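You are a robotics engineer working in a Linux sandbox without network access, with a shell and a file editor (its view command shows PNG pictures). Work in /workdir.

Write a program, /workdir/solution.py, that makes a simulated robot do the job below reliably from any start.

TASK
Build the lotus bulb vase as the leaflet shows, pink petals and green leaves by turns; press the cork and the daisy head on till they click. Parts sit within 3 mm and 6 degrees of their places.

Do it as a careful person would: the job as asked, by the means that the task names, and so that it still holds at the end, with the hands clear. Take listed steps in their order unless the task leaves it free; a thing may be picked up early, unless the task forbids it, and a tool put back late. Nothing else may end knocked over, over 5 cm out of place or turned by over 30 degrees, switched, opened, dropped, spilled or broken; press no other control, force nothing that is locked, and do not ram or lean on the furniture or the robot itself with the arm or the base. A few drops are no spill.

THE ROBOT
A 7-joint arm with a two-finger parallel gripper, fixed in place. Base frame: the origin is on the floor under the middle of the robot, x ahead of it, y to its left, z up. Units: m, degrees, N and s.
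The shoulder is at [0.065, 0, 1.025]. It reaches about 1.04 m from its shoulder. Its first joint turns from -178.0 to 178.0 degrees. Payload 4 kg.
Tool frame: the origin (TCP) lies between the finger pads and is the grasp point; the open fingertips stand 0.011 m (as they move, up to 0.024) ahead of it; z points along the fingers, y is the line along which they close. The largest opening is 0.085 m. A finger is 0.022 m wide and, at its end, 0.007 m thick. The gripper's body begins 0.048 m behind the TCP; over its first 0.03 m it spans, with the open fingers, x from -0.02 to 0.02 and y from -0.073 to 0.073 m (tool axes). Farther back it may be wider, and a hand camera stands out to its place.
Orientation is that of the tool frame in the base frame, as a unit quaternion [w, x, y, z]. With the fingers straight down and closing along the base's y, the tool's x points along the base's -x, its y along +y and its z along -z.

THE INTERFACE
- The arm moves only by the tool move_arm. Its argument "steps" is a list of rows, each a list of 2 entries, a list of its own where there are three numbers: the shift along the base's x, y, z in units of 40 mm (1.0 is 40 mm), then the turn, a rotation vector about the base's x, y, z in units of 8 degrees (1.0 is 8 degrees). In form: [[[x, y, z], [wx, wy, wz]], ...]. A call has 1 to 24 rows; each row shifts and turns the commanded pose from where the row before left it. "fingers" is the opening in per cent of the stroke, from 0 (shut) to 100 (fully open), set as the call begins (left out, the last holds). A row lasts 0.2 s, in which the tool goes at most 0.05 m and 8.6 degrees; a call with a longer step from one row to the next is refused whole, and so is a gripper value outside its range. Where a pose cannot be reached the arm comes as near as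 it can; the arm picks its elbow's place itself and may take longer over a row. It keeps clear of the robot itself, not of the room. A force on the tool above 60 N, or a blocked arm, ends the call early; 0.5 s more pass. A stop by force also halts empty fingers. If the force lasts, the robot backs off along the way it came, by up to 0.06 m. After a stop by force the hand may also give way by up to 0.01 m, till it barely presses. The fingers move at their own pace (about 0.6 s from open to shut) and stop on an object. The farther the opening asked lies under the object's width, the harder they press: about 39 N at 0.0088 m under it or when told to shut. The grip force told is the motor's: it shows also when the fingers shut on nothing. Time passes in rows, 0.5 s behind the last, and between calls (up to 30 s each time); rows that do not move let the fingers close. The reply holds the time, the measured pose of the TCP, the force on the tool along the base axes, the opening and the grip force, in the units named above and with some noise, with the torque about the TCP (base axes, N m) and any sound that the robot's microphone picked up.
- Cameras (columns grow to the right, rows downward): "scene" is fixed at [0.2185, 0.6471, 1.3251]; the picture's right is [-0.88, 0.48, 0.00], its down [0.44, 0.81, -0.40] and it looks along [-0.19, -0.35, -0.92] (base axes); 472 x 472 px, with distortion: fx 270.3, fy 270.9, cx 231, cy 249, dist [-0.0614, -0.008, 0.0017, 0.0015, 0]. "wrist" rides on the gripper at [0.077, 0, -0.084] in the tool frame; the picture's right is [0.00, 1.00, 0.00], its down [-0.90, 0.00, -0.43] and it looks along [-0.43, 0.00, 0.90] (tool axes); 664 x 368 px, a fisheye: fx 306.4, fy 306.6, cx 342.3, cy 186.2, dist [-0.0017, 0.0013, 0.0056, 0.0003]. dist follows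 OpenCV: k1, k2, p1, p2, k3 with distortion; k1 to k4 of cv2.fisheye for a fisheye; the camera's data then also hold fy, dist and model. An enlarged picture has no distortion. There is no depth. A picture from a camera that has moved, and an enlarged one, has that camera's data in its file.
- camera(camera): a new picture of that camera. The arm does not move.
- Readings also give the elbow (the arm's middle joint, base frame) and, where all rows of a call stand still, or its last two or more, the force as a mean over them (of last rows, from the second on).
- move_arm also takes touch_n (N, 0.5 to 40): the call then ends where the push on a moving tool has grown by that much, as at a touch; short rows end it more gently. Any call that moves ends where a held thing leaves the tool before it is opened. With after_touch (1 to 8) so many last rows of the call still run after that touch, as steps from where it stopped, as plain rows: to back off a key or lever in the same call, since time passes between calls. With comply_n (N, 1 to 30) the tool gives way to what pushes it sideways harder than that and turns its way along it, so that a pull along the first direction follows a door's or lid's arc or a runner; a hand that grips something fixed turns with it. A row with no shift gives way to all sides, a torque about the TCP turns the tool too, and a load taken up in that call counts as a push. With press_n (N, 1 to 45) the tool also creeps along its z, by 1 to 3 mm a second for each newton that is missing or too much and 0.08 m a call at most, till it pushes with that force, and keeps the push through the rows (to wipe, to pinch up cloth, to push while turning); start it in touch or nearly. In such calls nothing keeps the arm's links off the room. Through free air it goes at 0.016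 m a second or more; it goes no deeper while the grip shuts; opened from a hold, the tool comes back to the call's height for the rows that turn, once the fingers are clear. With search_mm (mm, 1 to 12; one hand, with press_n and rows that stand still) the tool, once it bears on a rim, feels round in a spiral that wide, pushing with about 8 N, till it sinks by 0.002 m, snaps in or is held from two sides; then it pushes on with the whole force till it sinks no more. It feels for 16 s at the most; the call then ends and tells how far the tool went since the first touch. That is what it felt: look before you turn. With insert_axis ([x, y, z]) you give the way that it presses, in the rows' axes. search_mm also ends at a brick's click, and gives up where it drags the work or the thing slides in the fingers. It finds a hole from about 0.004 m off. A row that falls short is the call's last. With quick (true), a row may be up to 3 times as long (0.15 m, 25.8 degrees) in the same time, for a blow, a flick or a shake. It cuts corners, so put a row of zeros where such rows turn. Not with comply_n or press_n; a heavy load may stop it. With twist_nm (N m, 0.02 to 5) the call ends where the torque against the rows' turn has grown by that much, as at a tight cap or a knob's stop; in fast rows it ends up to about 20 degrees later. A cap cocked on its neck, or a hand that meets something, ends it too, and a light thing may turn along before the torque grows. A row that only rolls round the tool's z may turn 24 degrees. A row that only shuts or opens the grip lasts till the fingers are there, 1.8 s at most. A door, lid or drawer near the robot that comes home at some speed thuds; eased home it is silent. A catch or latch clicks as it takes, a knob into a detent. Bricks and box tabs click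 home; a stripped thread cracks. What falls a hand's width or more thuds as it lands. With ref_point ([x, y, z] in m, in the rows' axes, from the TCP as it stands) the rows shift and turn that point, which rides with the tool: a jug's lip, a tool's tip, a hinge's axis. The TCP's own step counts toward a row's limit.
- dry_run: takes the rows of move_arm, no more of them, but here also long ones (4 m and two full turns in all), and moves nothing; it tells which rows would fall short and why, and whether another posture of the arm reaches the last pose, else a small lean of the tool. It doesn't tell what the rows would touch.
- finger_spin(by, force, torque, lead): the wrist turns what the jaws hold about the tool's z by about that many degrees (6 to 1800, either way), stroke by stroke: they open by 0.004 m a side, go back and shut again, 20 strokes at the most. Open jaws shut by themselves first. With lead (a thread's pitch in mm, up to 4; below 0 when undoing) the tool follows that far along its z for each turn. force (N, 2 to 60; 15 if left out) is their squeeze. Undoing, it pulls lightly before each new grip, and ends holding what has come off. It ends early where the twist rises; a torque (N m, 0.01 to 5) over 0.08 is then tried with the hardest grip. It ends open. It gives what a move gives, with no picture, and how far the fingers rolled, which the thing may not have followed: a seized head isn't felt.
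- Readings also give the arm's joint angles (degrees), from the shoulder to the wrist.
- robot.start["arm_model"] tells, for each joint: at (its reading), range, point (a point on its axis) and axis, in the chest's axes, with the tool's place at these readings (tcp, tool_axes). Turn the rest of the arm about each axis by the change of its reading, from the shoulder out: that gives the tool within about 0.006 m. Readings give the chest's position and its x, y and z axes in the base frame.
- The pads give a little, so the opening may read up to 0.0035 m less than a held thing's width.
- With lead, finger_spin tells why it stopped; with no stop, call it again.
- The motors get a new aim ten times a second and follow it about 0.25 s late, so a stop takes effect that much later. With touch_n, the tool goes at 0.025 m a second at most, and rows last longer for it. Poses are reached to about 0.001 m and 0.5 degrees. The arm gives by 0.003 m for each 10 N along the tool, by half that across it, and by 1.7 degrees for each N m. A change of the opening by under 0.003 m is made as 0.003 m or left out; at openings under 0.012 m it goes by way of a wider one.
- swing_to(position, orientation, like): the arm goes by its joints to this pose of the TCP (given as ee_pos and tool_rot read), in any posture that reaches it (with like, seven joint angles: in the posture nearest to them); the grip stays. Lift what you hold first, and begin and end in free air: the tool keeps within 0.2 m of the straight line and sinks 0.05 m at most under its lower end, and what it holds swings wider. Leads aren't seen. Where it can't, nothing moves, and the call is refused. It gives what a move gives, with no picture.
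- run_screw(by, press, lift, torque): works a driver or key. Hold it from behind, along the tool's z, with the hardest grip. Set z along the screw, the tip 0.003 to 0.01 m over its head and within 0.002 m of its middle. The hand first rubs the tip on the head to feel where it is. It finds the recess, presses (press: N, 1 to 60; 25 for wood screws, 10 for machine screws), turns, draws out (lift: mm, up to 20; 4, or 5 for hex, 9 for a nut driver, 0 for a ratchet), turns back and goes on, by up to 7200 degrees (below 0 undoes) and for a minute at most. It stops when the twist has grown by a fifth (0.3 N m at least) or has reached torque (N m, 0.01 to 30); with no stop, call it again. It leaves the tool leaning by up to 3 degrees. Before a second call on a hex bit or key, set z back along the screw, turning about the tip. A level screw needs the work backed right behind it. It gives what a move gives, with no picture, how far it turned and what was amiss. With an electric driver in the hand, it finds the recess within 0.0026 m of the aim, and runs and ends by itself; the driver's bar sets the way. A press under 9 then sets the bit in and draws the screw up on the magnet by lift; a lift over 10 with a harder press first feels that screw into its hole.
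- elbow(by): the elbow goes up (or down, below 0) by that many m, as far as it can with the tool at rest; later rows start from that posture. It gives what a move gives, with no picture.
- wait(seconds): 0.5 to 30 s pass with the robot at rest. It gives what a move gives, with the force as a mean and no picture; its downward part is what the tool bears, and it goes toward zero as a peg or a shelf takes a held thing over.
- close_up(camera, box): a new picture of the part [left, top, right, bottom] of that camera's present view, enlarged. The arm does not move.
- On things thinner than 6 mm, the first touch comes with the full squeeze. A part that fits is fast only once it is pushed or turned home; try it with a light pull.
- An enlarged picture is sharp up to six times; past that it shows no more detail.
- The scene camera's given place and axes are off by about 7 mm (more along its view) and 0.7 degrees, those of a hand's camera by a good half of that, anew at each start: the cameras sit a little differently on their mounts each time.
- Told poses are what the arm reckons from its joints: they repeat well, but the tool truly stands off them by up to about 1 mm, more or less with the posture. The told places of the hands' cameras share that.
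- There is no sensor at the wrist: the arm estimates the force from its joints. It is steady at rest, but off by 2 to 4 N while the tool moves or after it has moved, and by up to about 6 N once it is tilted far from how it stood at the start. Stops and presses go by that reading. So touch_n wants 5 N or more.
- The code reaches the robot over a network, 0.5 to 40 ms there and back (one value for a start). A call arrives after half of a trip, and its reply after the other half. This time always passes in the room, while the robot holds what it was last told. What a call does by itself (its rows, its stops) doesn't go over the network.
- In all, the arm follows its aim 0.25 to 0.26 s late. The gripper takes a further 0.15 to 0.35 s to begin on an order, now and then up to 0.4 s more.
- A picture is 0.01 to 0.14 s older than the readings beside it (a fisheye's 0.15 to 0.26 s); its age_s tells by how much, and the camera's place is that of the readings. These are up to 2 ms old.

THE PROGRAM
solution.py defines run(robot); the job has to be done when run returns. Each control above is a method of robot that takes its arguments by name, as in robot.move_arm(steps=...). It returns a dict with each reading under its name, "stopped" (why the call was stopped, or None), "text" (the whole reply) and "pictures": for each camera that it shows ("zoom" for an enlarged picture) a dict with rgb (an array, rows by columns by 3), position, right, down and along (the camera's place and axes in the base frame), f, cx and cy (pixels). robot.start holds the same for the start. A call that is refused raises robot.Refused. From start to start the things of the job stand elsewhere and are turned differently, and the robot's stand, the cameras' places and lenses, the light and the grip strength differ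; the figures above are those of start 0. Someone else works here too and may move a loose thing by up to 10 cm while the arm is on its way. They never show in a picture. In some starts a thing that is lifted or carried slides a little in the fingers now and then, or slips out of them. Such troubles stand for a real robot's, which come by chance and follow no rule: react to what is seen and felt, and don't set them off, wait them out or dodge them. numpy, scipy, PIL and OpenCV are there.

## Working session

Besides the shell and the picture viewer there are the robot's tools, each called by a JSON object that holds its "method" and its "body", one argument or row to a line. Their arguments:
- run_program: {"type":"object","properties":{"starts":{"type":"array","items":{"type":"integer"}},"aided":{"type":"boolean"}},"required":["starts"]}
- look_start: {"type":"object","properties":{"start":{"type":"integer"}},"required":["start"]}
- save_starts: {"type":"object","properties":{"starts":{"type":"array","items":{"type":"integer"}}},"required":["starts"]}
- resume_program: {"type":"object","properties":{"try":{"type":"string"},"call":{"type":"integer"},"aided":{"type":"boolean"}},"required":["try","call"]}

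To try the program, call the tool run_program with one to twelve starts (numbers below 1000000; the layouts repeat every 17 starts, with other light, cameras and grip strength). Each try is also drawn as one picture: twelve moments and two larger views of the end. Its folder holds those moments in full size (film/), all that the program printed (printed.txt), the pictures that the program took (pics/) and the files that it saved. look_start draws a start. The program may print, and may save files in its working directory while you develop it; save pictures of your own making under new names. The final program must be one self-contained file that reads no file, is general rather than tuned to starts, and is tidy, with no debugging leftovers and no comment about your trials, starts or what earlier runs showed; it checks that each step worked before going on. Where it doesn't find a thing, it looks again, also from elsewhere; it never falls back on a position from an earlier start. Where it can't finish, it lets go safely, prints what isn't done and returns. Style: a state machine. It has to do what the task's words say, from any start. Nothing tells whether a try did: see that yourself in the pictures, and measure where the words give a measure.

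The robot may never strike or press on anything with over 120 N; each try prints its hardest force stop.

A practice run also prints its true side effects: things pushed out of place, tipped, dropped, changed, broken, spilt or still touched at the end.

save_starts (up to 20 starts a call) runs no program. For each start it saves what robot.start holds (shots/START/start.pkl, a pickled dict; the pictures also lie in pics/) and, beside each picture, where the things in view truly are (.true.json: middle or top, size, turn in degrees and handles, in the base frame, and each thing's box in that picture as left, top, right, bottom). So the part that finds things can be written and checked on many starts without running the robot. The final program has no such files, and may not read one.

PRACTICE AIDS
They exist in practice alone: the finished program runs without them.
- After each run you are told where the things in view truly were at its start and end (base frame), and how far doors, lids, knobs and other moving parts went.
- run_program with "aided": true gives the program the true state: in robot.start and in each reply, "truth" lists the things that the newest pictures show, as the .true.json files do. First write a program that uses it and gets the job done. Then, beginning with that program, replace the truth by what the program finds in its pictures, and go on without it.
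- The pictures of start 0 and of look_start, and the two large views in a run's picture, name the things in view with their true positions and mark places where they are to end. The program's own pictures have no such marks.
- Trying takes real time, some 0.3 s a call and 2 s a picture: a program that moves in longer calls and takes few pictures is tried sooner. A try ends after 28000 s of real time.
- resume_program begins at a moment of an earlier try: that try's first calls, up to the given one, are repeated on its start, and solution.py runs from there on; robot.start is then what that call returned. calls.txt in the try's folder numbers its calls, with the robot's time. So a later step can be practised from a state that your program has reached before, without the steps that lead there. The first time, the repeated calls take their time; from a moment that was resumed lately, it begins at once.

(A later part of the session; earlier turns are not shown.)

```bash
cd /workdir && cat src/70_job.py
```

```text
# --------------------------------------------------------------------------------------- job

# What a part is fitted to, its seats in that thing's frame, how far it slides in, how far short of the seat it may
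# be let go, how far aside it is held so that the camera sees past it, whether it clicks, and the push (N) that gets it on.
Fitting = namedtuple("Fitting", "base seats entry spare aside clicks force", defaults=[0.0, 0.0, False, 0.0])

FITTINGS = {
    "large ring": Fitting("disc", [frame(origin=4 * MM * UP)], 8 * MM, spare=0.5 * MM),
    "bulb": Fitting("disc", [frame(origin=-2 * MM * UP)], 10 * MM),
    "small ring": Fitting("bulb", [frame(origin=79.5 * MM * UP)], 34 * MM, spare=0.7 * MM),
    "cork": Fitting("bulb", [frame(origin=100 * MM * UP)], 10 * MM, spare=MM, aside=0.015, clicks=True),
    "petal": Fitting("disc", DISC.seats[0::2], Disc.SLOT_DEPTH),
    "leaf": Fitting("disc", DISC.seats[1::2], Disc.SLOT_DEPTH),
    "stem": Fitting("cork", [frame(origin=4 * MM * UP)], 18 * MM),
    "daisy": Fitting("stem", [frame(origin=70 * MM * UP)], 8 * MM, spare=3 * MM, aside=0.03, clicks=True, force=35.0),
}


class Job:
    """The state machine.  Each state is a method that returns the next state, or None at the end.

    survey -> choose -> (locate) -> approach -> grasp -> carry -> insert -> release -> check -> (press) -> accept -> choose
    A part that can't be fitted as it lies is first taken to a stopover, and from there taken anew.
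    After a setback `recover` goes on with find_disc, drag, back_out or stand_back, and with give_up when its patience is used up.
    """
    HOVER, SQUEEZE, PRESS, PATIENCE = 14 * MM, 9 * MM, 53.0, 30
    OFFSETS = np.array(list(product(np.linspace(-3.6, 3.6, 25), repeat=2))) * MM

    def __init__(self, robot):
        self.arm = Arm(robot)
        self.camera, self.scene = Camera(self.arm), Scene(table=self.arm.pose[2, 3] - 0.2)
        self.planner = Planner(self.arm, self.camera, self.scene)
        self.lookout = Lookout(self.planner)
        self.seated, self.setbacks, self.back_outs = {}, Counter(), 0
        self.part = self.plan = self.held = None

    # ---- what is where

    @property
    def fitting(self):
        return FITTINGS[self.part.name]

    def waiting(self):
        return [part for part in self.scene.parts if part not in self.seated]

    def free_seats(self, name):
        fitting = FITTINGS[name]
        base = next(thing for thing in [self.scene.disc] + self.scene.parts if thing.name == fitting.base)
        taken = [berth.seat for part, berth in self.seated.items() if part.name == name]
        return [Berth(base, local, fitting.entry, fitting.spare, seat) for seat, local in enumerate(fitting.seats) if seat not in taken]

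    def stopovers(self):
        return self.planner.stick_stands(self.part) if isinstance(self.part.shape, Stick) else self.resting_places()

    def lay_downs(self):
        return [berth for berth in self.stopovers() if not berth.entry]

    def resting_places(self):
        return self.planner.resting_places(self.part)

    def nearest_seat(self, pose):
        return min(self.free_seats(self.part.name), key=lambda berth: length(origin(berth.pose) - origin(pose)))

    def in_seat(self):
        """Whether the part sits in a seat; one that has to click may still stand a little proud."""
        seat, pose = self.nearest_seat(self.part.pose).pose, self.part.pose
        distance, angle = gap(self.part.shape.twin(seat, pose), pose)
        return distance < (7 * MM if self.fitting.clicks else 3 * MM) and angle < 6.5

    @staticmethod
    def likely_poses(shape, seat):
        """The ways in which a part may sit in its seat: sticks and the stem have play, and lean."""
        if isinstance(shape, Stick):
            return [seat @ frame(turn([1, 0, 0], lean)) for lean in (-4, 4, 0)]
        if shape not in (STEM, DAISY):
            return [seat]
        foot = inverse(FITTINGS["daisy"].seats[0]) if shape is DAISY else frame()
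        return [seat] + [seat @ foot @ frame(turn(heading(way), 2.5)) @ inverse(foot) for way in range(0, 360, 60)]

    def move_along(self, thing, pose):
        """Gives a thing a new pose, and with it everything that is fitted to it."""
        for part, berth in self.seated.items():
            if berth.base is thing:
                self.move_along(part, pose @ inverse(thing.pose) @ part.pose)
        thing.pose = pose

    def sight(self, berth):
        """Measures the thing that a berth is on, and before it those that it stands on, from where the hand is."""
        scene, base = self.scene, berth.base
        if base in self.seated:
            self.sight(self.seated[base])
            if base.shape is STEM:
                guesses, slack = [base.pose] + self.likely_poses(STEM, self.seated[base].pose), (0.3, 0.3, 0.3, 2, 2, 0.1)
            else:
                guesses, slack = [base.pose], (0.5, 0.5, 0.5, 0.3, 0.3, 0.1)
            shown, _, pose = self.lookout.measure(base, guesses, slack)
        elif base is scene.ground:
            return
        else:
            shown, pose = self.lookout.measure_base(base, origin(base.pose if base is scene.disc else berth.pose))
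        if shown < 0.4:
            raise (DiscMoved if base is scene.disc else Setback)(f"the {base.name} is not where it was")
        self.move_along(base, pose)

    def target(self):
        return self.part.shape.twin(self.plan.berth.pose, self.plan.release @ self.held)

    def hand_for(self, short, aside=(0, 0)):
        """The hand's pose that holds the part this far short of its berth."""
        return shifted(self.target() @ frame(origin=[*aside, 0]), short * self.plan.berth.way_out) @ inverse(self.held)

    def offset(self):
        """Where the held part is, seen from its berth."""
        return origin(inverse(self.target()) @ self.arm.pose @ self.held)

    def holding(self):
        return self.held is not None and self.arm.opening > self.plan.grip.width - self.SQUEEZE + 2.5 * MM

    def hold_on(self):
        if not self.holding():
            raise Setback(f"the {self.part.name} slipped out")

    def replan(self, seats, stopovers):
        """Chooses anew where to take the held part."""
        self.plan = self.planner.plan(self.part, seats, stopovers, Grip(inverse(self.held), self.plan.grip.width, 0.0))

    def bring(self, hand):
        if self.holding():
            self.planner.travel(hand, (self.part,), place_balls(self.held, self.part.shape.balls))
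        else:
            self.planner.travel(hand)

    # ---- states

    def survey(self):
        arm = self.arm
        arm.unfold(self.lookout.perch(azimuth(origin(arm.pose) - arm.shoulder)))
        arm.raise_elbow()
        self.lookout.survey()
        return self.choose

    def choose(self):
        waiting = self.waiting()
        if not waiting:
            return self.leave
        alike = [part for part in waiting if part.name == waiting[0].name]
        self.part = min(alike, key=lambda part: (self.setbacks[part] // 10, part.last is None, part.pose is None))
        self.arm.clicked = False
        return self.approach if self.part.pose is not None else self.locate

    def locate(self):
        part, guesses = self.part, []
        if part.last is not None:
            seat = self.nearest_seat(part.last).pose
            near = length(origin(seat) - origin(part.last)) < self.fitting.entry + 0.025
            guesses = self.likely_poses(part.shape, seat) + [part.last] if near else [part.last]
        self.lookout.search(part, guesses)
        return self.accept if self.in_seat() else self.choose

    def approach(self):
        part, planner = self.part, self.planner
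        for _ in range(4):
            plan = planner.plan(part, self.free_seats(part.name), self.stopovers)
            self.arm.grip(plan.opening)
            planner.travel(along(plan.hand, -planner.BACK_OFF))
            if not self.lookout.confirm(part):
                planner.failed.append(plan.hand)
                raise Setback(f"the {part.name} is not where it was")
            hand = part.shape.twin(part.pose, plan.hand @ inverse(plan.grip.hand)) @ plan.grip.hand
            distance, angle = gap(hand, plan.hand)
            if distance < 8 * MM and angle < 10 and np.isfinite(planner.effort(hand[None], (plan.opening,), (part,), least=-MM)[0]):
                self.plan = plan._replace(hand=hand)
                return self.grasp
        raise Setback(f"the {part.name} looks different each time")

    def grasp(self):
        arm, part, hand, grip = self.arm, self.part, self.plan.hand, self.plan.grip
        arm.follow([along(hand, -0.035), along(hand, -0.022)], step=0.01)
        arm.follow([along(hand, -3 * MM)], step=4 * MM, touch_n=7)
        if not arm.stopped:
            arm.settle(along(hand, -3 * MM), -axis_of(hand), 0.5 * MM)
            arm.follow([hand], step=1.5 * MM, touch_n=7)
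        if gap(arm.pose, hand)[0] > 2 * MM:
            self.planner.failed.append(hand)
            raise Setback(f"the fingers met something on the way to the {part.name}")
        if grip.sink.any():
            arm.follow([hand @ frame(origin=grip.sink)], step=1.5 * MM)
        arm.grip(grip.width - self.SQUEEZE)
        if abs(arm.opening - grip.width + MM) > 4 * MM:
            self.planner.failed.append(hand)
            raise Setback(f"the fingers missed the {part.name}")
        held = inverse(arm.pose) @ part.pose
        self.held = shifted(held, [0, -place(held, origin(grip.hand)[2] * UP)[1], 0])
        arm.clicked, self.back_outs = False, 0
        way = axis_of(part.pose) if tilt_of(part.pose) < 30 else UP
        if not arm.follow([shifted(arm.aim, 0.024 * way)], step=4 * MM):
            raise Setback(f"the {part.name} did not come along")
        return self.carry

    def carry(self):
        arm, part, berth = self.arm, self.part, self.plan.berth
        self.hold_on()
        hover = self.hand_for(berth.entry + self.HOVER)
        self.bring(shifted(hover, -self.fitting.aside * unit(hover[:3, 0] * [1, 1, 0])))
        seen = self.lookout.measure_held(part, self.held)
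        self.hold_on()
        if seen.score > Lookout.PRESENT:
            part.pose, self.held = seen.pose, inverse(arm.pose) @ seen.pose
        elif berth.entry:
            raise Setback(f"the {part.name} does not show in the fingers")
        self.sight(berth)
        if np.isinf(self.planner.effort(self.hand_for(berth.spare)[None], (arm.opening,), (part,), least=-2.5 * MM)[0]):
            raise Setback(f"the {part.name} has turned in the fingers")
        return self.insert if berth.entry else self.set_down

    def set_down(self):
        self.arm.follow([self.hand_for(9 * MM), self.hand_for(-MM)], step=1.5 * MM, touch_n=5)
        return self.release

    def insert(self):
        """Lowers the part into its berth; where it meets the rim, tries the likeliest spot that is left."""
        arm, berth, back = self.arm, self.plan.berth, self.plan.berth.way_out
        spread = np.array([0.6 if isinstance(self.part.shape, Stick) else 1.0, 1.0]) * MM
        chances = (1 + length(self.OFFSETS / spread) ** 2 / 4) ** -2.5
        for _ in range(14):
            aside = self.OFFSETS[chances.argmax()]
            above = self.hand_for(berth.entry + 2 * MM, aside)
            if arm.follow([shifted(above, 3.9 * MM * back), above], step=1.5 * MM, touch_n=9):
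                arm.settle(above, back, 0.25 * MM, origin(self.held))
            self.hold_on()
            if arm.stopped:
                raise Setback(f"the {self.part.name} touched too early")
            self.lower(aside)
            if arm.clicked or self.offset()[2] < berth.spare + 2.5 * MM:
                return self.straighten if berth.base.shape is STEM else self.release
            miss = (self.OFFSETS - self.offset()[:2]) * spread / MM ** 2
            chances *= 1 - 0.9 * np.exp(-length(miss / 0.65) ** 2)
            if self.offset()[2] < berth.entry - 2.3 * MM:
                chances *= np.exp(-length(miss) ** 2)
            arm.follow([shifted(arm.aim, (berth.entry + 4 * MM - self.offset()[2]) * back)], step=2 * MM)
        raise Setback(f"the {self.part.name} does not go in")

    def lower(self, aside):
        """Lowers the part until it touches, and on with a little more force while it is stuck part way in."""
        berth = self.plan.berth
        for force in (5, 6, 8):
            self.arm.follow([self.hand_for(min(berth.spare, MM) - 2.5 * MM, aside)], step=MM, touch_n=force)
            self.hold_on()
            if not berth.spare + MM < self.offset()[2] < berth.entry - 2.3 * MM:
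                break
        if self.fitting.force and not self.arm.clicked:
            self.arm.push(-berth.way_out, self.fitting.force, self.offset()[2] + 4 * MM)
            self.hold_on()

    def straighten(self):
        """Stands the stem upright by the head that is now on it."""
        stem, short = self.plan.berth.base, self.offset()[2]
        stem.pose = level(stem.pose)
        self.arm.follow([self.hand_for(short)], step=0.7 * MM)
        self.arm.follow([shifted(self.arm.aim, origin(self.hand_for(short)) - origin(self.arm.pose))], step=0.7 * MM)
        return self.release

    def release(self):
        self.let_go()
        if self.plan.berth.seat is None:
            self.part.pose = self.part.pose if self.plan.berth.entry else self.scene.laid(self.part.shape, self.part.pose)
            self.setbacks[self.part] += 1
            return self.approach if self.setbacks[self.part] <= self.PATIENCE else self.give_up
        return self.check

    def let_go(self):
        arm = self.arm
        if self.held is not None:
            self.part.pose, self.held = arm.pose @ self.held, None
        arm.grip(self.plan.grip.width + self.planner.LET_GO)
        arm.follow([along(arm.aim, -0.01)], step=4 * MM)
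        arm.follow([along(arm.aim, 0.01 - self.planner.BACK_OFF)], step=0.012)

    def check(self):
        part, berth = self.part, self.nearest_seat(self.part.pose)
        self.arm.grip(self.plan.grip.width + 0.02)
        if not self.fitting.clicks:
            self.sight(berth)
        seats = self.likely_poses(part.shape, part.shape.twin(berth.pose, part.pose))
        guesses = [along(seat, proud * MM) for proud in (0, 3, 6, 10) for seat in seats]
        seen = self.lookout.measure(part, guesses, (0.7, 0.7, 1.5, 2, 2, 3))
        part.pose = seen.pose
        if seen.score < Lookout.PRESENT or not self.in_seat():
            raise Setback(f"the {part.name} does not sit as it should")
        return self.accept

    def accept(self):
        if self.fitting.clicks and not self.arm.clicked:
            return self.press
        self.seated[self.part] = self.nearest_seat(self.part.pose)
        return self.choose

    def press(self):
        """Presses on the part's top with shut fingers."""
        arm, part, planner = self.arm, self.part, self.planner
        top = place(part.pose, part.shape.profile[-1, 1] * UP)
        hands = np.array([hand_at(hand_turn(yaw), top, fingertip(0) + 3 * MM) for yaw in range(0, 360, 15)])
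        hand = hands[np.argmin(planner.effort(hands, (0,)) + np.abs(arm.posture(hands)[4] - arm.joints[6]) / 1000)]
        planner.travel(along(hand, -0.03))
        arm.grip(0)
        arm.follow([along(hand, -0.012), hand], step=4 * MM)
        arm.settle(hand, UP, 0.3 * MM, fingertip(0) * UP)
        arm.push(-UP, self.PRESS, 16 * MM)
        arm.follow([along(hand, -planner.BACK_OFF)], step=0.01)
        if not arm.clicked:
            raise Setback(f"the {part.name} did not click")
        return self.check

    def leave(self):
        if self.scene.disc.pose is not None:
            self.lookout.overview(azimuth(origin(self.scene.disc.pose) - self.arm.shoulder))

    # ---- setbacks

    def recover(self, state, trouble):
        print(f"Setback: {trouble}")
        self.setbacks[self.part] += {Lost: 11, OutOfGrasp: 3}.get(type(trouble), 1)
        if state in (self.give_up, self.leave):
            return self.leave if state == self.give_up else None
        if self.setbacks[self.part] > self.PATIENCE:
            return self.give_up
        if self.part is None:
            return self.survey
        if isinstance(trouble, DiscMoved):
            return self.find_disc
        if isinstance(trouble, OutOfGrasp) and not self.holding():
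            return self.drag
        return self.back_out if self.holding() else self.stand_back

    def find_disc(self):
        disc = self.scene.disc
        self.bring(self.lookout.perch(azimuth(origin(disc.pose) - self.arm.shoulder)))
        self.arm.rest()
        pose = self.lookout.disc_in(self.camera.wide(), origin(disc.pose), [disc.pose[2, 3]], 0.0)
        if pose is not None:
            self.move_along(disc, DISC.twin(pose, disc.pose))
        return self.back_out if self.holding() else self.stand_back

    def drag(self):
        """Drags the part into the open with the shut fingertips."""
        arm, part = self.arm, self.part
        start, end = self.planner.drag(part)
        arm.grip(0)
        self.planner.travel(shifted(start, 0.015 * UP))
        arm.follow([shifted(start, -6 * MM * UP)], step=1.5 * MM, touch_n=5)
        pressed = shifted(arm.pose, -2.5 * MM * UP)
        arm.follow([pressed], step=1.5 * MM)
        arm.follow([shifted(pressed, origin(end) - origin(start))], step=3 * MM, touch_n=12)
        part.pose = shifted(part.pose, (origin(arm.pose) - origin(start)) * [1, 1, 0])
        arm.follow([shifted(arm.pose, 0.015 * UP)], step=4 * MM)
        return self.stand_back

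    def back_out(self):
        """Draws the held part back, and chooses anew where to take it; at the third time, to where it can be laid down."""
        pose = self.arm.pose @ self.held
        self.arm.follow([shifted(self.arm.aim, 0.012 * (axis_of(pose) if tilt_of(pose) < 30 else UP))], step=4 * MM)
        self.planner.failed.append(self.plan.release)
        self.back_outs += 1
        if self.back_outs < 3:
            self.replan(self.free_seats(self.part.name), self.stopovers)
        else:
            self.replan([], self.lay_downs if self.back_outs < 5 else self.resting_places)
        return self.carry

    def stand_back(self):
        """Takes the empty hand out of the way, to look for the part again."""
        arm, part = self.arm, self.part
        if self.held is not None:
            part.pose, self.held = self.scene.dropped(part.shape, arm.pose @ self.held), None
        arm.grip(arm.opening + 8 * MM)
        arm.follow([along(arm.aim, -0.03)], step=0.006)
        arm.grip(max(arm.opening, 0.04))
        part.forget()
        return self.locate

    def give_up(self):
        """Sets down what the hand still holds."""
        if self.holding():
            with suppress(Setback):
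                self.replan([], self.resting_places)
                self.bring(self.hand_for(self.HOVER))
            self.arm.follow([shifted(self.arm.aim, (self.scene.table - self.arm.aim[2, 3]) * UP)], step=3 * MM, touch_n=6)
            self.let_go()
        return self.leave


def run(robot):
    job = Job(robot)
    state = job.survey
    while state is not None:
        try:
            state = state()
        except Exception as trouble:  # whatever goes wrong, the hand has to end clear and empty
            state = job.recover(state, trouble)
    missing = [part.name for part in job.waiting()]
    print("Not done: " + ", ".join(missing) + "." if missing else "The vase is built.")
```

```bash
cd /workdir && cat dev/hooks.py dev/log.py dev/drop.py dev/off.py tmp/ed.py build.sh ck.sh show.sh; cat story.py ins.py; ls runs | tail -30; ls dev tmp
```

```text
# ---- dev hooks
import pickle, sys
np.set_printoptions(precision=2, suppress=True, linewidth=200)
_N = [0]
def _plain(o):
    return dict(rgb=o.rgb, fisheye=o.fisheye, focal=o.focal, centre=o.centre, hand=o.hand, opening=o.opening, mount=o.camera.mount,
                lens={k: v for k, v in o.camera.lens.items()} if o.fisheye else None)
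_init = Shot.__init__
def _new(self, camera, picture):
    _init(self, camera, picture); _N[0] += 1; self.n = _N[0]
    d = _plain(self); d['rgb'] = cv2.imencode('.png', self.rgb)[1]
    if d['lens']: d['lens']['rgb'] = d['lens']['rgb'].shape
    pickle.dump(d, open('shot%03d.pkl' % self.n, 'wb'))
Shot.__init__ = _new
def overlay(shot, items, name):
    im = shot.rgb[:, :, ::-1].copy()
    for shape, pose in items:
        for u in shot.project(place(pose, shot.outline(shape, pose)[0])):
            cv2.circle(im, tuple(np.round(u * 16).astype(int).tolist()), 14, (255, 255, 0), -1, cv2.LINE_AA, 4)
    cv2.imwrite('o%03d_%s.jpg' % (shot.n, name), im)

import time as _time, re as _re, functools as _ft
_LOG = open('log.txt', 'w'); _J = [None]; _C = [0]
def L(*a):
    print(*a, file=_LOG, flush=True)
class _Spy:
    def __init__(s, r): s.r = r
    def __getattr__(s, k):
        f = getattr(s.r, k)
        if k in ('start', 'Refused'): return f
        def g(**kw):
            _C[0] += 1
            r = f(**kw)
            if k == 'move_arm':
                opts = {a: b for a, b in kw.items() if a not in ('steps', 'insert_axis')}
                extra = [l for l in r['text'].split('\n') if not _re.match(r'(time|ee_pos|tool_rot|ft_force|torque|grip_width|grasp_force|joint angles|elbow|chest|joints allow|mean force|stopped)', l)]
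                if r['stopped'] or extra or set(opts) - {'fingers'} or r['grasp_force'] > 5 and opts or abs(r['ft_force'][2]) > 8:
                    L('     #%d' % _C[0], len(kw['steps']), opts, 'z%.1f' % (r['ee_pos'][2] * 1000), 'F', r['ft_force'], 'w%.1f' % (r['grip_width'] * 1000), r['grasp_force'], '|', (r['stopped'] or '').split(';')[0], '|', ' '.join(extra)[:260])
            return r
        return g
def _wrap(cls, name, post):
    f = getattr(cls, name)
    @_ft.wraps(f)
    def g(self, *a, **k):
        r = f(self, *a, **k); post(self, r, *a, **k); return r
    setattr(cls, name, g)
def _d(a, b):
    m = inverse(a) @ b
    return '%s mm %s deg' % (np.round(origin(m) * 1000, 2), np.round(np.degrees(turn_of(m[:3, :3])), 1))
_last = [None]
_wrap(Camera, 'enlarge', lambda s, r, *a, **k: _last.__setitem__(0, r))
def _post_measure(s, r, part, guesses, *a, **k):
    L('   measure', part.name, '%.2f/%.2f' % (r.merit, r.support), _d(guesses[0], r.pose), 'shot', _last[0].n); overlay(_last[0], [(part.shape, r.pose)], part.name.replace(' ', ''))
_wrap(Lookout, 'measure', _post_measure)
def _post_held(s, r, part, held):
    _post_measure(s, r, part, [s.arm.pose @ held]); pickle.dump((part.name, held, inverse(s.arm.pose) @ r.pose), open('held%03d.pkl' % _last[0].n, 'wb'))
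_wrap(Lookout, 'measure_held', _post_held)
_conf0 = Lookout.confirm
def _conf(s, part):
    old = part.shape.middle(part.pose); r = _conf0(s, part)
    L('   confirm', part.name, r, '%.2f/%.2f' % _M[0][:2], '%s tilt %.1f moved %s' % (np.round(part.shape.middle(part.pose) * 1000, 1), tilt_of(part.pose), np.round((part.shape.middle(part.pose) - old) * 1000, 1)), 'shot', _last[0].n)
    overlay(_last[0], [(part.shape, part.pose)], 'c_' + part.name.replace(' ', ''))
    return r
Lookout.confirm = _conf
_M = [None, None]
_wrap(Lookout, 'match', lambda s, r, part, shots, *a, **k: (_M.__setitem__(0, r), _M.__setitem__(1, shots)))
def _post_study(s, r, part, guesses):
    m = _M[0]
    L('   study', part.name, r, '%.2f/%.2f' % m[:2], np.round(part.shape.middle(m.pose) * 1000, 1), 'axis az %.0f tilt %.1f' % (azimuth(axis_of(m.pose)), tilt_of(m.pose)), 'x tilt %.1f' % between(m.pose[:3, 0], UP), 'sunk %.1f' % (s.scene.sunk(part.shape, m.pose) * 1000), 'from', np.round(part.shape.middle(guesses[0]) * 1000), 'shots', [q.n for q in _M[1]], 'cpu %.0f' % _time.process_time())
    for q in _M[1]: overlay(q, [(part.shape, m.pose)], 's_' + part.name.replace(' ', ''))
_wrap(Lookout, 'study', _post_study)
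_wrap(Lookout, 'enter', lambda s, r, *a: L('   missing', [p.name for p in s.scene.parts if p.pose is None]))
_wrap(Planner, 'plan', lambda s, r, part, *a, **k: L('   plan w%.0f cost %.2f lean %.0f->%.0f roll %.0f->%.0f final %s' % (r.grip.width * 1000, r.grip.cost, -1 if r.hand is None else between(-axis_of(r.hand), UP), between(-axis_of(r.release), UP), s.arm.posture(r.release if r.hand is None else r.hand)[4], s.arm.posture(r.release)[4], (r.berth.base.name, r.berth.seat)), np.round(origin(r.grip.hand) * 1000, 1), 'pitch %.0f' % between(-axis_of(r.grip.hand), UP), 'open %.0f' % (r.opening * 1000), 'cpu %.0f' % _time.process_time()))
_fit0 = fit
def fit(shape, guess, *a, **k):
    r = _fit0(shape, guess, *a, **k)
    if isinstance(shape, Slots): L('   disc %.2f' % r[1], _d(guess, r[0]), 'shot', _last[0].n)
    return r
def _state(job):
    sc = job.scene; things = [sc.disc, sc.leaflet] + sc.boards + sc.parts
    return dict(things=[{k: v for k, v in vars(t).items() if k != 'shape'} for t in things], table=sc.table, mount=job.camera.mount, white=job.lookout.white,
                seated={sc.parts.index(p): s.seat for p, s in job.seated.items()}, shoulder=job.arm.shoulder, links=job.arm.links, aim=job.arm.aim, n=_N[0], call=_C[0], lens=job.camera.lens)
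def _restore(job, d):
    sc = job.scene
    for t, v in zip([sc.disc, sc.leaflet] + sc.boards + sc.parts, d['things']):
        vars(t).update(v)
        if t.last is not None and t.last.shape == (3,): t.last = frame(origin=t.last) if t.pose is None else None
    sc.table = d['table']; job.camera.mount = d['mount']; job.lookout.white = d['white']; job.seated = {}
    for i, s in d['seated'].items(): job.seated[sc.parts[i]] = next(b for b in job.free_seats(sc.parts[i].name) if b.seat == s)
    job.arm.aim = d['aim']; _N[0] = d['n']; _C[0] = d['call'] + 1
def _logged(name):
    f = getattr(Job, name)
    @_ft.wraps(f)
    def g(self, *a):
        L('%s %s #%d cpu %.0f' % (name.upper(), self.part.name if self.part else '', _C[0], _time.process_time()), *a[1:])
        if name == 'recover':
            print(_C[0], end=' ')
            if not isinstance(a[1], Setback): import traceback; print(''.join(traceback.format_exception(a[1])[-4:]))
        if name in ('choose', 'locate'):
            d = _state(self); d['lens'] = dict(d['lens'], rgb=np.zeros(d['lens']['rgb'].shape[:2] + (0,))); pickle.dump(d, open('ck%03d.pkl' % _C[0], 'wb'))
            if len(self.seated) >= globals().get('STOP_AFTER', 99): return None
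        if name in ('release', 'recover') and self.plan is not None and self.held is not None: L('   short %.2f' % (self.offset()[2] * 1000))
        _J[0] = self
        r = f(self, *a)
        if name == 'check': L('   off', _d(self.part.shape.twin(self.nearest_seat(self.part.pose).pose, self.part.pose), self.part.pose))
        return r
    setattr(Job, name, g)
for _n in 'survey choose locate approach grasp carry set_down insert press straighten release check leave recover back_out stand_back give_up find_disc drag'.split():
    if hasattr(Job, _n): _logged(_n)
_run0 = run
def run(robot):
    if 'CHECKPOINT' in globals():
        import base64; d = pickle.loads(base64.b64decode(CHECKPOINT))
        def _ainit(s, r):
            s.robot = r; s.clicked = False; s.shoulder = d['shoulder']; s.links = d['links']; s.take(r.wait(seconds=.5)); s.aim = s.pose
        def _cinit(s, arm): s.arm = arm; s.lens = d['lens']
        Arm.__init__ = _ainit; Camera.__init__ = _cinit
        def _survey(self): _restore(self, d); return self.choose
        Job.survey = _survey
    _run0(_Spy(robot)); print('calls', _C[0], 'shots', _N[0], 'cpu %.0f' % _time.process_time())

_follow0 = Arm.follow
def _follow(self, poses, **k):
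    r = _follow0(self, poses, **k); j = _J[0]
    if 'touch_n' in k and j and j.held is not None and j.plan.berth.entry:
        L('       at', np.round(j.offset() * 1000, 1), 'aim', np.round(origin(inverse(j.target()) @ poses[-1] @ j.held)[:2] * 1000, 1))
    return r
Arm.follow = _follow

# ---- injected drops
import random
_rng = random.Random(); _when = {}; _done = set()
_send0 = Arm.send
def _send(self, rows, **o):
    j = _J[0]
    if j and j.held is not None and j.part.name in DROP and j.part not in _done and o.get('touch_n', 9) == 9 and 'fingers' not in o and j.holding():
        if not _when: _rng.seed(int(abs(origin(j.scene.disc.pose)).sum() * 1e7))
        n = _when.setdefault(j.part, _rng.randint(4, 55))
        if n >= len(rows): _when[j.part] -= len(rows)
        else:
            _done.add(j.part)
            if n: _send0(self, rows[:n])
            L('   DROP at', np.round(j.part.shape.middle(self.pose @ j.held) * 1000))
            _send0(self, (rows[n:] + [STILL] * 4)[:4], fingers=min(100., 100 * (self.opening + .012) / STROKE))
            _send0(self, [STILL] * 3, fingers=100 * (j.plan.grip.width - j.SQUEEZE) / STROKE)
            self.stopped = None if self.opening > j.plan.grip.width - .004 else 'injected'; return
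    _send0(self, rows, **o)
Arm.send = _send
_give0 = Job.give_up
def _give(self):
    _give0(self)
    if not isinstance(self.part.shape, Stick): return self.leave
    print('GAVE UP', self.part.name, _C[0]); self.part.pose = self.part.pose if self.part.pose is not None else self.part.last
    self.seated[self.part] = self.free_seats(self.part.name)[0]._replace(base=self.scene.ground); return self.choose
Job.give_up = _give
_rec0 = Job.recover
def _rec(self, state, trouble):
    self.setbacks[self.part] += 1 + 10 * isinstance(trouble, Lost)
    import io, contextlib
    if not isinstance(trouble, Setback): return _rec0(self, state, trouble)
    with contextlib.redirect_stdout(io.StringIO()): return _rec0(self, state, trouble)
Job.recover = _rec
# offline helpers: load saved shots as Shot objects
import sys, glob, pickle, types, time
src = ''.join(open(f).read() for f in sorted(glob.glob('/workdir/src/*.py')))
open('/workdir/tmp/sol.py', 'w').write(src); sys.path.insert(0, '/workdir/tmp')
from sol import *
import sol
np.set_printoptions(precision=2, suppress=True, linewidth=200)
class FakeCam(Camera):
    def __init__(s, mount): s.mount = mount; s.lens = None
def load(run, mount=None, which=None):
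    cam = FakeCam(mount); shots = {}
    for f in sorted(glob.glob(run + '/shot*.pkl')):
        n = int(f[-7:-4])
        d = pickle.load(open(f, 'rb'))
        if d['lens']: cam.lens = d['lens']
        if which is not None and n not in which: continue
        s = Shot.__new__(Shot); s.rgb = cv2.imdecode(d['rgb'], 1); s.n = n
        s.camera = cam if mount is not None else FakeCam(d['mount']); s.camera.lens = cam.lens
        s.image = cv2.GaussianBlur(s.rgb.astype(np.float32), (0, 0), 0.9); s.size = np.array(s.rgb.shape[1::-1])
        for k in ('fisheye', 'focal', 'centre', 'hand', 'opening'): setattr(s, k, d[k])
        s.extra = d; s.mask = None; s.echoes = []; shots[n] = s
    return shots
def draw(shot, items, im=None, col=(255, 255, 0), screen=None):
    im = shot.rgb[:, :, ::-1].copy() if im is None else im
    for shape, pose in items:
        for u in shot.project(place(pose, shot.outline(shape, pose, screen)[0])):
            cv2.circle(im, tuple(np.round(u * 16).astype(int).tolist()), 12, col, -1, cv2.LINE_AA, 4)
    return im
def mont(ims, cols, size, out='/workdir/tmp/m.png', labels=None):
    ims = [np.clip(a, 0, 255).astype(np.uint8) for a in ims]; ims = [a if a.ndim == 3 else cv2.cvtColor(a, cv2.COLOR_GRAY2BGR) for a in ims]
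    ims = [cv2.resize(a, None, fx=size / max(a.shape[:2]), fy=size / max(a.shape[:2]), interpolation=cv2.INTER_AREA) for a in ims]
    H = max(a.shape[0] for a in ims); W = max(a.shape[1] for a in ims); M = np.zeros(((len(ims) + cols - 1) // cols * H, cols * W, 3), np.uint8)
    for i, a in enumerate(ims):
        if labels: cv2.putText(a, str(labels[i]), (4, 14), 0, .5, (255, 0, 255), 1)
        M[i // cols * H:i // cols * H + a.shape[0], i % cols * W:i % cols * W + a.shape[1]] = a
    cv2.imwrite(out, M)
def scene_at(run, call):
    """Scene, white and checkpoint dict of the last checkpoint at or before a call."""
    f = [f for f in sorted(glob.glob(run + '/ck*.pkl'), key=lambda f: int(f.split('ck')[-1][:-4])) if int(f.split('ck')[-1][:-4]) <= call][-1]
    d = pickle.load(open(f, 'rb')); sc = Scene(d['table'])
    for t, v in zip([sc.disc, sc.leaflet] + sc.boards + sc.parts, d['things']): vars(t).update(v)
    return sc, d['white'], d
class _R: pass
def job_at(run, call):
    """A Job without a robot, in the state of a checkpoint."""
    r = _R(); r.start = pickle.load(open('/workdir/shots/0/start.pkl', 'rb')); job = Job(r)
    sc, white, d = scene_at(run, call)
    for t, v in zip([job.scene.disc, job.scene.leaflet] + job.scene.boards + job.scene.parts, d['things']): vars(t).update(v)
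    job.scene.table = d['table']; job.camera.mount = d['mount']; job.lookout.white = white; job.arm.shoulder = d['shoulder']; job.arm.links = d['links']
    job.arm.aim = job.arm.pose = d['aim']; job.arm.joints[6] = job.arm.posture(d['aim'])[4]
    for i, s in d['seated'].items(): job.seated[job.scene.parts[i]] = next(b for b in job.free_seats(job.scene.parts[i].name) if b.seat == s)
    return job
def sub(p,a,b):
    p='/workdir/'+p
    s=open(p).read(); assert s.count(a)==1,(p,a,s.count(a)); open(p,'w').write(s.replace(a,b))
#!/bin/bash
# build.sh [dev files...]  -> solution.py
cd /workdir; cat src/*.py "$@" > solution.py; python3 -m py_compile solution.py
#!/bin/bash
# ck.sh RUN CALL [extra dev files] -> solution.py that restores the checkpoint (use resume_program try=RUN call=CALL)
cd /workdir; run=$1; call=$2; shift 2
echo "CHECKPOINT = '$(base64 -w0 runs/$run/ck$(printf %03d $call).pkl)'" > tmp/ck.py
./build.sh dev/hooks.py dev/log.py tmp/ck.py "$@"
#!/bin/bash
# show.sh RUN from_regex [n]: compact log
sed -n "/$2/,\$p" /workdir/runs/$1/log.txt | sed -e "s/stopped in row \([0-9]*\): the force on the tool changed by as much as was asked/TOUCH \1/" -e "s/{'touch_n': \([0-9]*\)}/t\1/" -e 's/ cpu [0-9]*//' -e 's/  */ /g' | awk '/^ at /{printf "%s",$0; next}{printf "\n%s",$0}' | cut -c1-190 | head -${3:-60}
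# story.py RUN...: one line per part: what happened to it
import sys,re
for run in sys.argv[1:]:
    print('==',run,end='')
    for l in open(f'/workdir/runs/{run}/log.txt'):
        l=re.sub(r'\[ +','[',re.sub(' +',' ',l.strip())); w=l.split()
        if not w: continue
        if w[0]=='CHOOSE': new=True
        elif w[0] in('APPROACH','LOCATE') and new: new=False; print('\n'+l.split(' ',1)[1].split(' cpu')[0],end=':')
        if w[0]=='DROP': print(' DROP',l[8:].replace('.',''),end='')
        elif w[0]=='study': m=re.search(r'(True|False) (\S+) (\[.*?\]) axis az (\S+) tilt (\S+)',l); print(' st%s %s %s t%.0f'%('' if m[1]=='True' else '-NO',m[2],re.sub(r'\.\d*','',m[3]),float(m[5])),end='')
        elif w[0]=='plan': m=re.search(r"lean (\S+).*final \('(\w+).*pitch (\d+)",l); last=' p%s/%s>%s'%(m[3],m[1].split('->')[0],m[2]); 
        elif w[0] in('GRASP',): print(last,end='')
        elif w[0]=='confirm' and 'False' in l: print(' conf-NO',end='')
        elif w[0]=='RECOVER' and 'injected' not in l: m=re.search(r'#(\d+) cpu \d+ (.*)',l); t=m[2]; print(' !%s %s'%(m[1],'SLIP' if 'left the tool' in t or 'slipped' in t else re.sub(r'^(the|there is) (petal |leaf |bulb |cork )?','',t)[:26]),end=';')
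        elif w[0] in('PRESS','GIVE_UP','FIND_DISC','DRAG'): print(' '+w[0],end='')
    print()
# ins.py [-a] RUN...: touch-down points of each stick insertion (x along, y across, z short)
import sys,re
for run in sys.argv[1:]:
    out=[]; t=9
    for l in open(f'/workdir/runs/{run}/log.txt'):
        l=re.sub(r'\[ +','[',re.sub(' +',' ',l.strip()))
        if l.startswith('CARRY'): out.append([l.split('#')[0][6:]+lean+' ']); seen=False
        elif l.startswith('plan'): lean=l.split()[5]+' p'+re.search(r'pitch (\d+)',l)[1]
        elif l.startswith('#'): m=re.search(r"'touch_n': (\d+)",l); t=int(m[1]) if m else 0
        elif l.startswith('measure') and out and not seen: seen=True; m=re.search(r'(\S+/\S+) (\[.*?\]) mm (\[.*?\]).*shot (\d+)',l); out[-1][0]+=f'#{m[4]} {m[1]} y{float(m[2].strip("[]").split()[1]):.1f}:'
        elif l.startswith('at ') and t in(5,6,8):
            v=[float(x) for x in re.search(r'\[(.*?)\]',l)[1].split()]; s='%.1f,%.1f,%.0f'%tuple(v)
            if t==5: out[-1].append(s)
            else: out[-1][-1]=s+'*'
        elif l.startswith('RECOVER') and out: out[-1].append('FAIL')
    print('==',run); print('\n'.join(' '.join(o) for o in out if o[0].startswith(('petal','leaf'))))
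027_start4
027_start9
028_start11
028_start4
028_start9
029_start4
030_start11
031_start11
032_start11
033_start11
034_start11
035_start34
035_start35
035_start36
035_start46
036_start35
036_start36
036_start44
037_start51
037_start53
037_start54
037_start57
039_start54
040_start52
040_start55
040_start58
040_start59
040_start70
040_start71
041_start52
dev:
drop.py
hooks.py
log.py
off.py
parts_off.py
reach.py
survey_test.py
t_daisy.py
t_jam.py
t_pinch.py
t_press.py
t_probe.py
t_swing.py

tmp:
a.py
a.txt
b.py
b.txt
cal1.pkl
cal_010_start0.pkl
cal_010_start9.pkl
ck.py
d.py
dbg.py
dbg2.py
dr.py
e1.py
ed.py
h.png
h.py
m.png
n.png
p17.png
p18.png
p19.png
p20.png
p22.png
p23.png
p24.png
p25.png
p27.png
p28.png
p30.png
p31.png
p33.png
pl.py
s0.png
s1.png
sl.py
sol.py
src_028
src_036
st.py
t1.py
tw.py
w0.png
w1.png
```

```bash
cd /workdir && cat dev/t_jam.py; python3 ins.py 040_start52 040_start55 040_start58 040_start59 040_start70 040_start71 037_start51 037_start57 | cut -c1-260; grep -v '^ *#' runs/041_start52/log.txt | tail -70 | cut -c1-160
```

```text
def _test(self):
    arm, sc = self.arm, self.scene
    self.part = min((p for p in sc.parts if p.name == 'leaf'), key=lambda p: length(p.shape.middle(p.pose) - np.array([.216, .569, .8])))
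    self.held = np.array(HELD); berth = [b for b in self.free_seats('leaf') if b.seat == 1][0]
    sc.disc.pose = sc.disc.pose @ frame(spin([0, 0, np.radians(-.2)]), [.00025, -.00063, .00009])
    self.plan = Plan(Grip(inverse(self.held), .018, 0), .03, None, berth, arm.pose); arm.aim = arm.pose
    T = self.target(); R = T[:3, :3]
    def say(t):
        arm.rest(); print(t, np.round(self.offset() * 1000, 1), 'F', np.round(arm.force @ R, 1), 'rot', np.round(np.degrees(turn_of(R.T @ (arm.pose @ self.held)[:3, :3])), 1))
    def look():
        s = self.camera.zoom(self.part.shape.middle(arm.pose @ self.held), .045); overlay(s, [(LEAF, arm.pose @ self.held), (DISC, sc.disc.pose)], 'jam')
    say('start'); look()
    for k in range(4):
        arm.follow([shifted(arm.aim, -MM * R[:, 2])], step=MM); arm.aim = arm.aim; say('down')
    look()
    for d in ([0, 1, 0], [0, 1, 0], [0, -1, 0], [0, -1, 0], [0, -1, 0], [0, -1, 0]):
        arm.follow([shifted(arm.aim, MM * R @ d - .5 * MM * R[:, 2])], step=MM); say(str(d))
    look()
Job.choose = _test
== 040_start52
petal 8->15 p5 #48 0.77/0.81 y-1.3: 0.5,-0.5,0
petal 3->20 p0 #54 0.85/0.85 y-1.0: -0.7,-0.3,0
petal 6->15 p5 #60 0.69/0.64 y0.2: -0.8,-0.4,13 0.1,0.5,15 0.9,-0.9,13 -0.2,0.5,15 0.2,-0.6,13 -0.7,1.7,15 0.0,-1.1,13 0.4,1.9,15 -0.2,-1.7,13 0.2,-0.1,14 0.6,1.0,15 -0.3,-2.7,13 -0.9,1.0,15 1.3,-0.3,13 FAIL
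petal -1->16 p4 #63 0.70/0.66 y-0.4: -0.1,-0.6,13 -0.5,-0.5,13 -0.1,0.5,15 0.3,1.7,15 -0.8,-0.5,13 -0.0,-0.8,12 -0.2,-0.7,13 -0.1,0.8,14 -0.4,-0.9,13 0.3,-2.0,13 0.4,1.1,15 1.6,-0.2,13 -0.4,2.7,15 -1.1,1.9,15 FAIL
petal -1->15 p5 #66 0.79/0.81 y-0.1: 0.2,0.3,1*
petal 22->0 p20 #72 0.99/0.73 y0.2: 0.2,-0.2,13 0.4,0.3,14 0.5,-0.6,0
leaf 10->30 p10 #78 0.76/0.96 y-0.8: 0.5,0.3,5* -0.4,-0.0,7* -0.1,-0.1,7* -0.1,0.5,14 -0.5,0.1,7* -0.2,0.1,7* -0.4,-0.2,8* 0.2,-0.0,8* -0.1,-0.2,8* -0.1,-0.6,12* 0.0,-0.2,12 0.8,-0.1,13 -0.9,1.3,3* -0.6,1.1,4* FAIL
leaf -1->28 p8 #81 0.76/0.88 y0.3: -0.7,0.1,13 -0.5,0.2,0*
leaf 16->35 p15 #87 0.87/0.91 y0.6: 0.3,-0.5,1
leaf 9->30 p10 #93 1.05/0.94 y0.5: 0.4,-0.3,13 0.1,1.0,0
leaf 6->25 p5 #99 1.04/0.87 y1.0: -0.6,0.3,1
== 040_start55
petal 3->20 p0 #46 0.88/0.80 y-0.9: 0.6,-0.1,12 0.5,0.1,13 0.2,-1.2,15 0.8,0.1,12 0.2,0.3,13 0.0,-0.0,12 0.0,0.8,14 0.1,1.9,14 0.3,-1.3,1
petal 1->20 p0 #52 0.77/0.79 y0.0: 0.3,0.3,13 0.3,-1.2,15 -0.1,-0.6,15 -0.0,0.4,8* 0.5,0.8,7* 0.3,1.1,5* -0.5,1.3,12 -1.2,0.9,14 -1.0,-0.2,15 1.0,1.3,5* 1.4,0.9,13 0.6,1.4,3* -0.5,0.9,13 0.4,1.2,2*
petal 13->10 p10 #58 1.00/0.81 y-0.0: -0.6,-0.3,0
petal 17->5 p15 #64 0.92/0.65 y0.3: -0.0,0.5,11* 0.6,-0.7,12* 0.1,-0.8,-2
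leaf 9->30 p10 #70 0.88/0.89 y-1.0: 0.5,-0.5,1*
leaf 12->30 p10 #76 1.06/0.90 y1.2: 0.2,0.1,2*
leaf 1->20 p0 #82 1.04/0.89 y-1.0: 0.3,-0.4,0
leaf 10->10 p10 #88 1.00/0.88 y0.8: -0.1,-0.3,1*
== 040_start58
petal 2->20 p0 #56 0.76/0.85 y-0.4: -0.3,-0.3,0*
petal 3->20 p0 #62 0.88/0.87 y0.3: -0.4,0.5,12 -0.5,0.4,12 0.9,0.1,0
petal 13->10 p10 #68 0.98/0.78 y0.3: -0.2,-0.6,13 -0.5,-0.3,13 0.4,0.8,1*
petal 23->0 p20 #74 0.97/0.86 y0.4: -0.2,-0.7,1*
leaf 11->30 p10 #80 0.85/0.94 y0.8: 0.5,-0.0,0*
leaf 11->30 p10 #86 1.05/0.93 y-1.1: 0.4,0.2,1
leaf 15->5 p15 #92 0.55/0.84 y-0.8: -0.3,0.2,15 -0.3,-1.2,14 0.8,1.0,15 0.0,0.3,15 0.5,-0.9,13 -0.2,0.8,15 0.1,-0.6,14 -0.3,2.0,16 -0.2,-1.7,1* FAIL
leaf 16->5 p15 #101 0.60/1.00 y-2.2: 0.6,1.0,18 0.6,0.5,17 -0.1,-0.8,16 1.1,0.8,16 -0.0,-0.1,6* -0.5,0.1,17 1.3,-0.4,17 -0.4,1.3,7* -0.4,1.3,8* -0.5,1.5,6* -0.0,2.0,3* -0.2,0.4,3* -0.2,0.4,16 -1.2,0.6,16 FAIL
leaf -1->2 p18 #104 0.12/0.00 y-0.0: FAIL
leaf -1->2 p18 #106 0.19/0.00 y0.0: FAIL FAIL FAIL FAIL FAIL FAIL FAIL FAIL FAIL FAIL 4.1,31.8,10*
== 040_start59
petal 9->25 p5 #48 0.77/0.87 y0.7: 0.3,0.0,0
petal 4->20 p0 #54 0.88/0.80 y0.7: 0.6,0.1,-0
petal 3->15 p5  FAIL
petal 12->12 p102  FAIL
petal 12->12 p78 #74 0.84/0.84 y-0.2:
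petal 60->10 p30 #78 0.36/0.83 y1.2: -0.2,-0.3,16 -0.2,-0.2,15 -0.8,1.0,1 FAIL
petal 19->0 p20 #87 0.96/0.85 y-0.0: 0.2,0.3,0
leaf 16->35 p15 #93 0.68/0.61 y0.7: 0.5,0.9,1
leaf 16->35 p15 #99 0.78/0.88 y0.6: -0.1,-0.2,0
leaf 4->25 p5 #105 0.89/0.89 y-1.1: -0.3,-0.0,14 -0.6,1.2,15 -0.5,-0.6,0*
leaf 6->25 p5 #111 0.80/0.77 y-0.8: 0.4,-0.3,13 -0.1,-0.2,14 -0.2,1.3,16 0.3,0.1,13 -0.4,-0.6,1
== 040_start70
petal 1->20 p0 #48 0.72/0.47 y0.3: -0.2,-0.3,16 -1.1,1.2,14 -0.2,0.0,15 -0.4,1.0,14 -0.1,-1.8,16 0.2,-1.1,16 0.2,1.0,14 0.8,0.7,14 -0.1,1.8,13 0.7,-0.3,15 -0.1,-1.1,16 -1.4,-1.6,16 0.4,-2.8,16 -1.0,-0.2,15 FAIL
petal -1->20 p1 #51 0.82/0.60 y0.3: 0.0,0.1,14 0.3,-0.3,14 0.3,1.1,15 -0.1,-0.7,14 -0.7,-1.5,14 -0.6,0.1,14 0.3,1.9,16 0.9,-0.8,14 -0.9,1.4,15 0.5,-1.3,14 0.7,0.0,14 -0.1,-1.4,14 -0.0,-2.4,14 0.0,0.9,15 FAIL
petal -1->20 p0 #54 0.76/0.61 y0.1: -0.1,-0.4,15 0.1,0.9,14 0.0,-0.2,15 -0.5,-1.3,15 0.2,0.2,15 -0.7,1.5,13 0.5,-1.0,15 -0.0,1.6,13 -0.3,-2.2,16 -1.2,-0.7,15 -0.3,0.4,15 -0.5,2.6,13 0.7,-2.4,16 1.2,1.5,13 FAIL FAIL FAIL FAIL FAIL FAIL FAIL FAIL FAIL FAIL 2.4,-
== 040_start71
petal 3->25 p5 #234 0.70/0.81 y-1.2: 0.4,-0.2,1*
petal 1->20 p0 #240 0.85/0.88 y-0.1: -0.3,0.2,1*
petal 12->10 p10 #246 0.90/0.87 y0.1: -0.7,0.0,4* -0.5,-0.1,1*
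petal 7->10 p10 #252 0.95/0.85 y-1.3: -0.6,0.6,13 0.0,-0.3,12 -0.3,-0.3,0*
leaf 16->35 p15 #258 0.84/0.90 y0.6: 0.4,0.3,4* 0.7,-1.3,3* 0.1,-1.2,2*
leaf 6->25 p5 #264 1.07/0.91 y0.9: -0.1,-0.1,1
leaf 14->35 p15 #270 0.75/0.78 y-0.6: -0.2,-0.5,1
leaf 11->10 p10 #276 1.03/0.89 y-0.2: 0.2,-0.2,1
== 037_start51
petal 3->20 p0 #45 0.74/0.80 y0.8: -0.4,0.4,0
petal 3->20 p0 #51 0.87/0.84 y-1.3: -0.7,0.1,1
petal 13->10 p10 #57 0.92/0.77 y-1.0: 0.3,-0.6,0
petal 8->10 p10 #63 0.94/0.88 y-1.3: 0.3,0.1,12 -1.0,-0.0,0
leaf 16->35 p15 #69 0.83/0.92 y0.7: 0.0,0.6,1*
leaf 10->30 p10 #75 1.05/0.86 y0.5: -0.6,-0.4,1
leaf 6->15 p5 #81 0.86/0.89 y-1.3: 0.0,0.1,0
leaf 1->20 p0 #87 0.97/0.91 y-0.6: -0.0,0.5,1*
== 037_start57
petal 1->20 p0 #71 0.85/0.87 y0.6: -0.2,0.8,1
petal 2->15 p5 #77 0.79/0.81 y0.7: 0.7,0.1,13 0.2,-0.1,13 0.8,0.9,2*
petal 2->20 p0 #83 0.72/0.81 y1.0: 0.5,0.2,0*
petal 19->5 p15 #89 0.96/0.91 y0.3: -0.4,0.0,12 -1.0,-1.6,13 -0.4,1.2,0*
leaf 16->35 p15 #95 0.90/0.89 y0.4: 0.1,0.1,2*
leaf 11->30 p10 #101 0.82/0.92 y0.6: -0.1,-0.0,1
leaf 9->30 p10 #107 0.79/0.77 y-1.0: -0.1,0.6,1
leaf 16->35 p15 #113 0.85/0.92 y0.3: -0.5,-0.6,14 -0.4,-0.8,1
```

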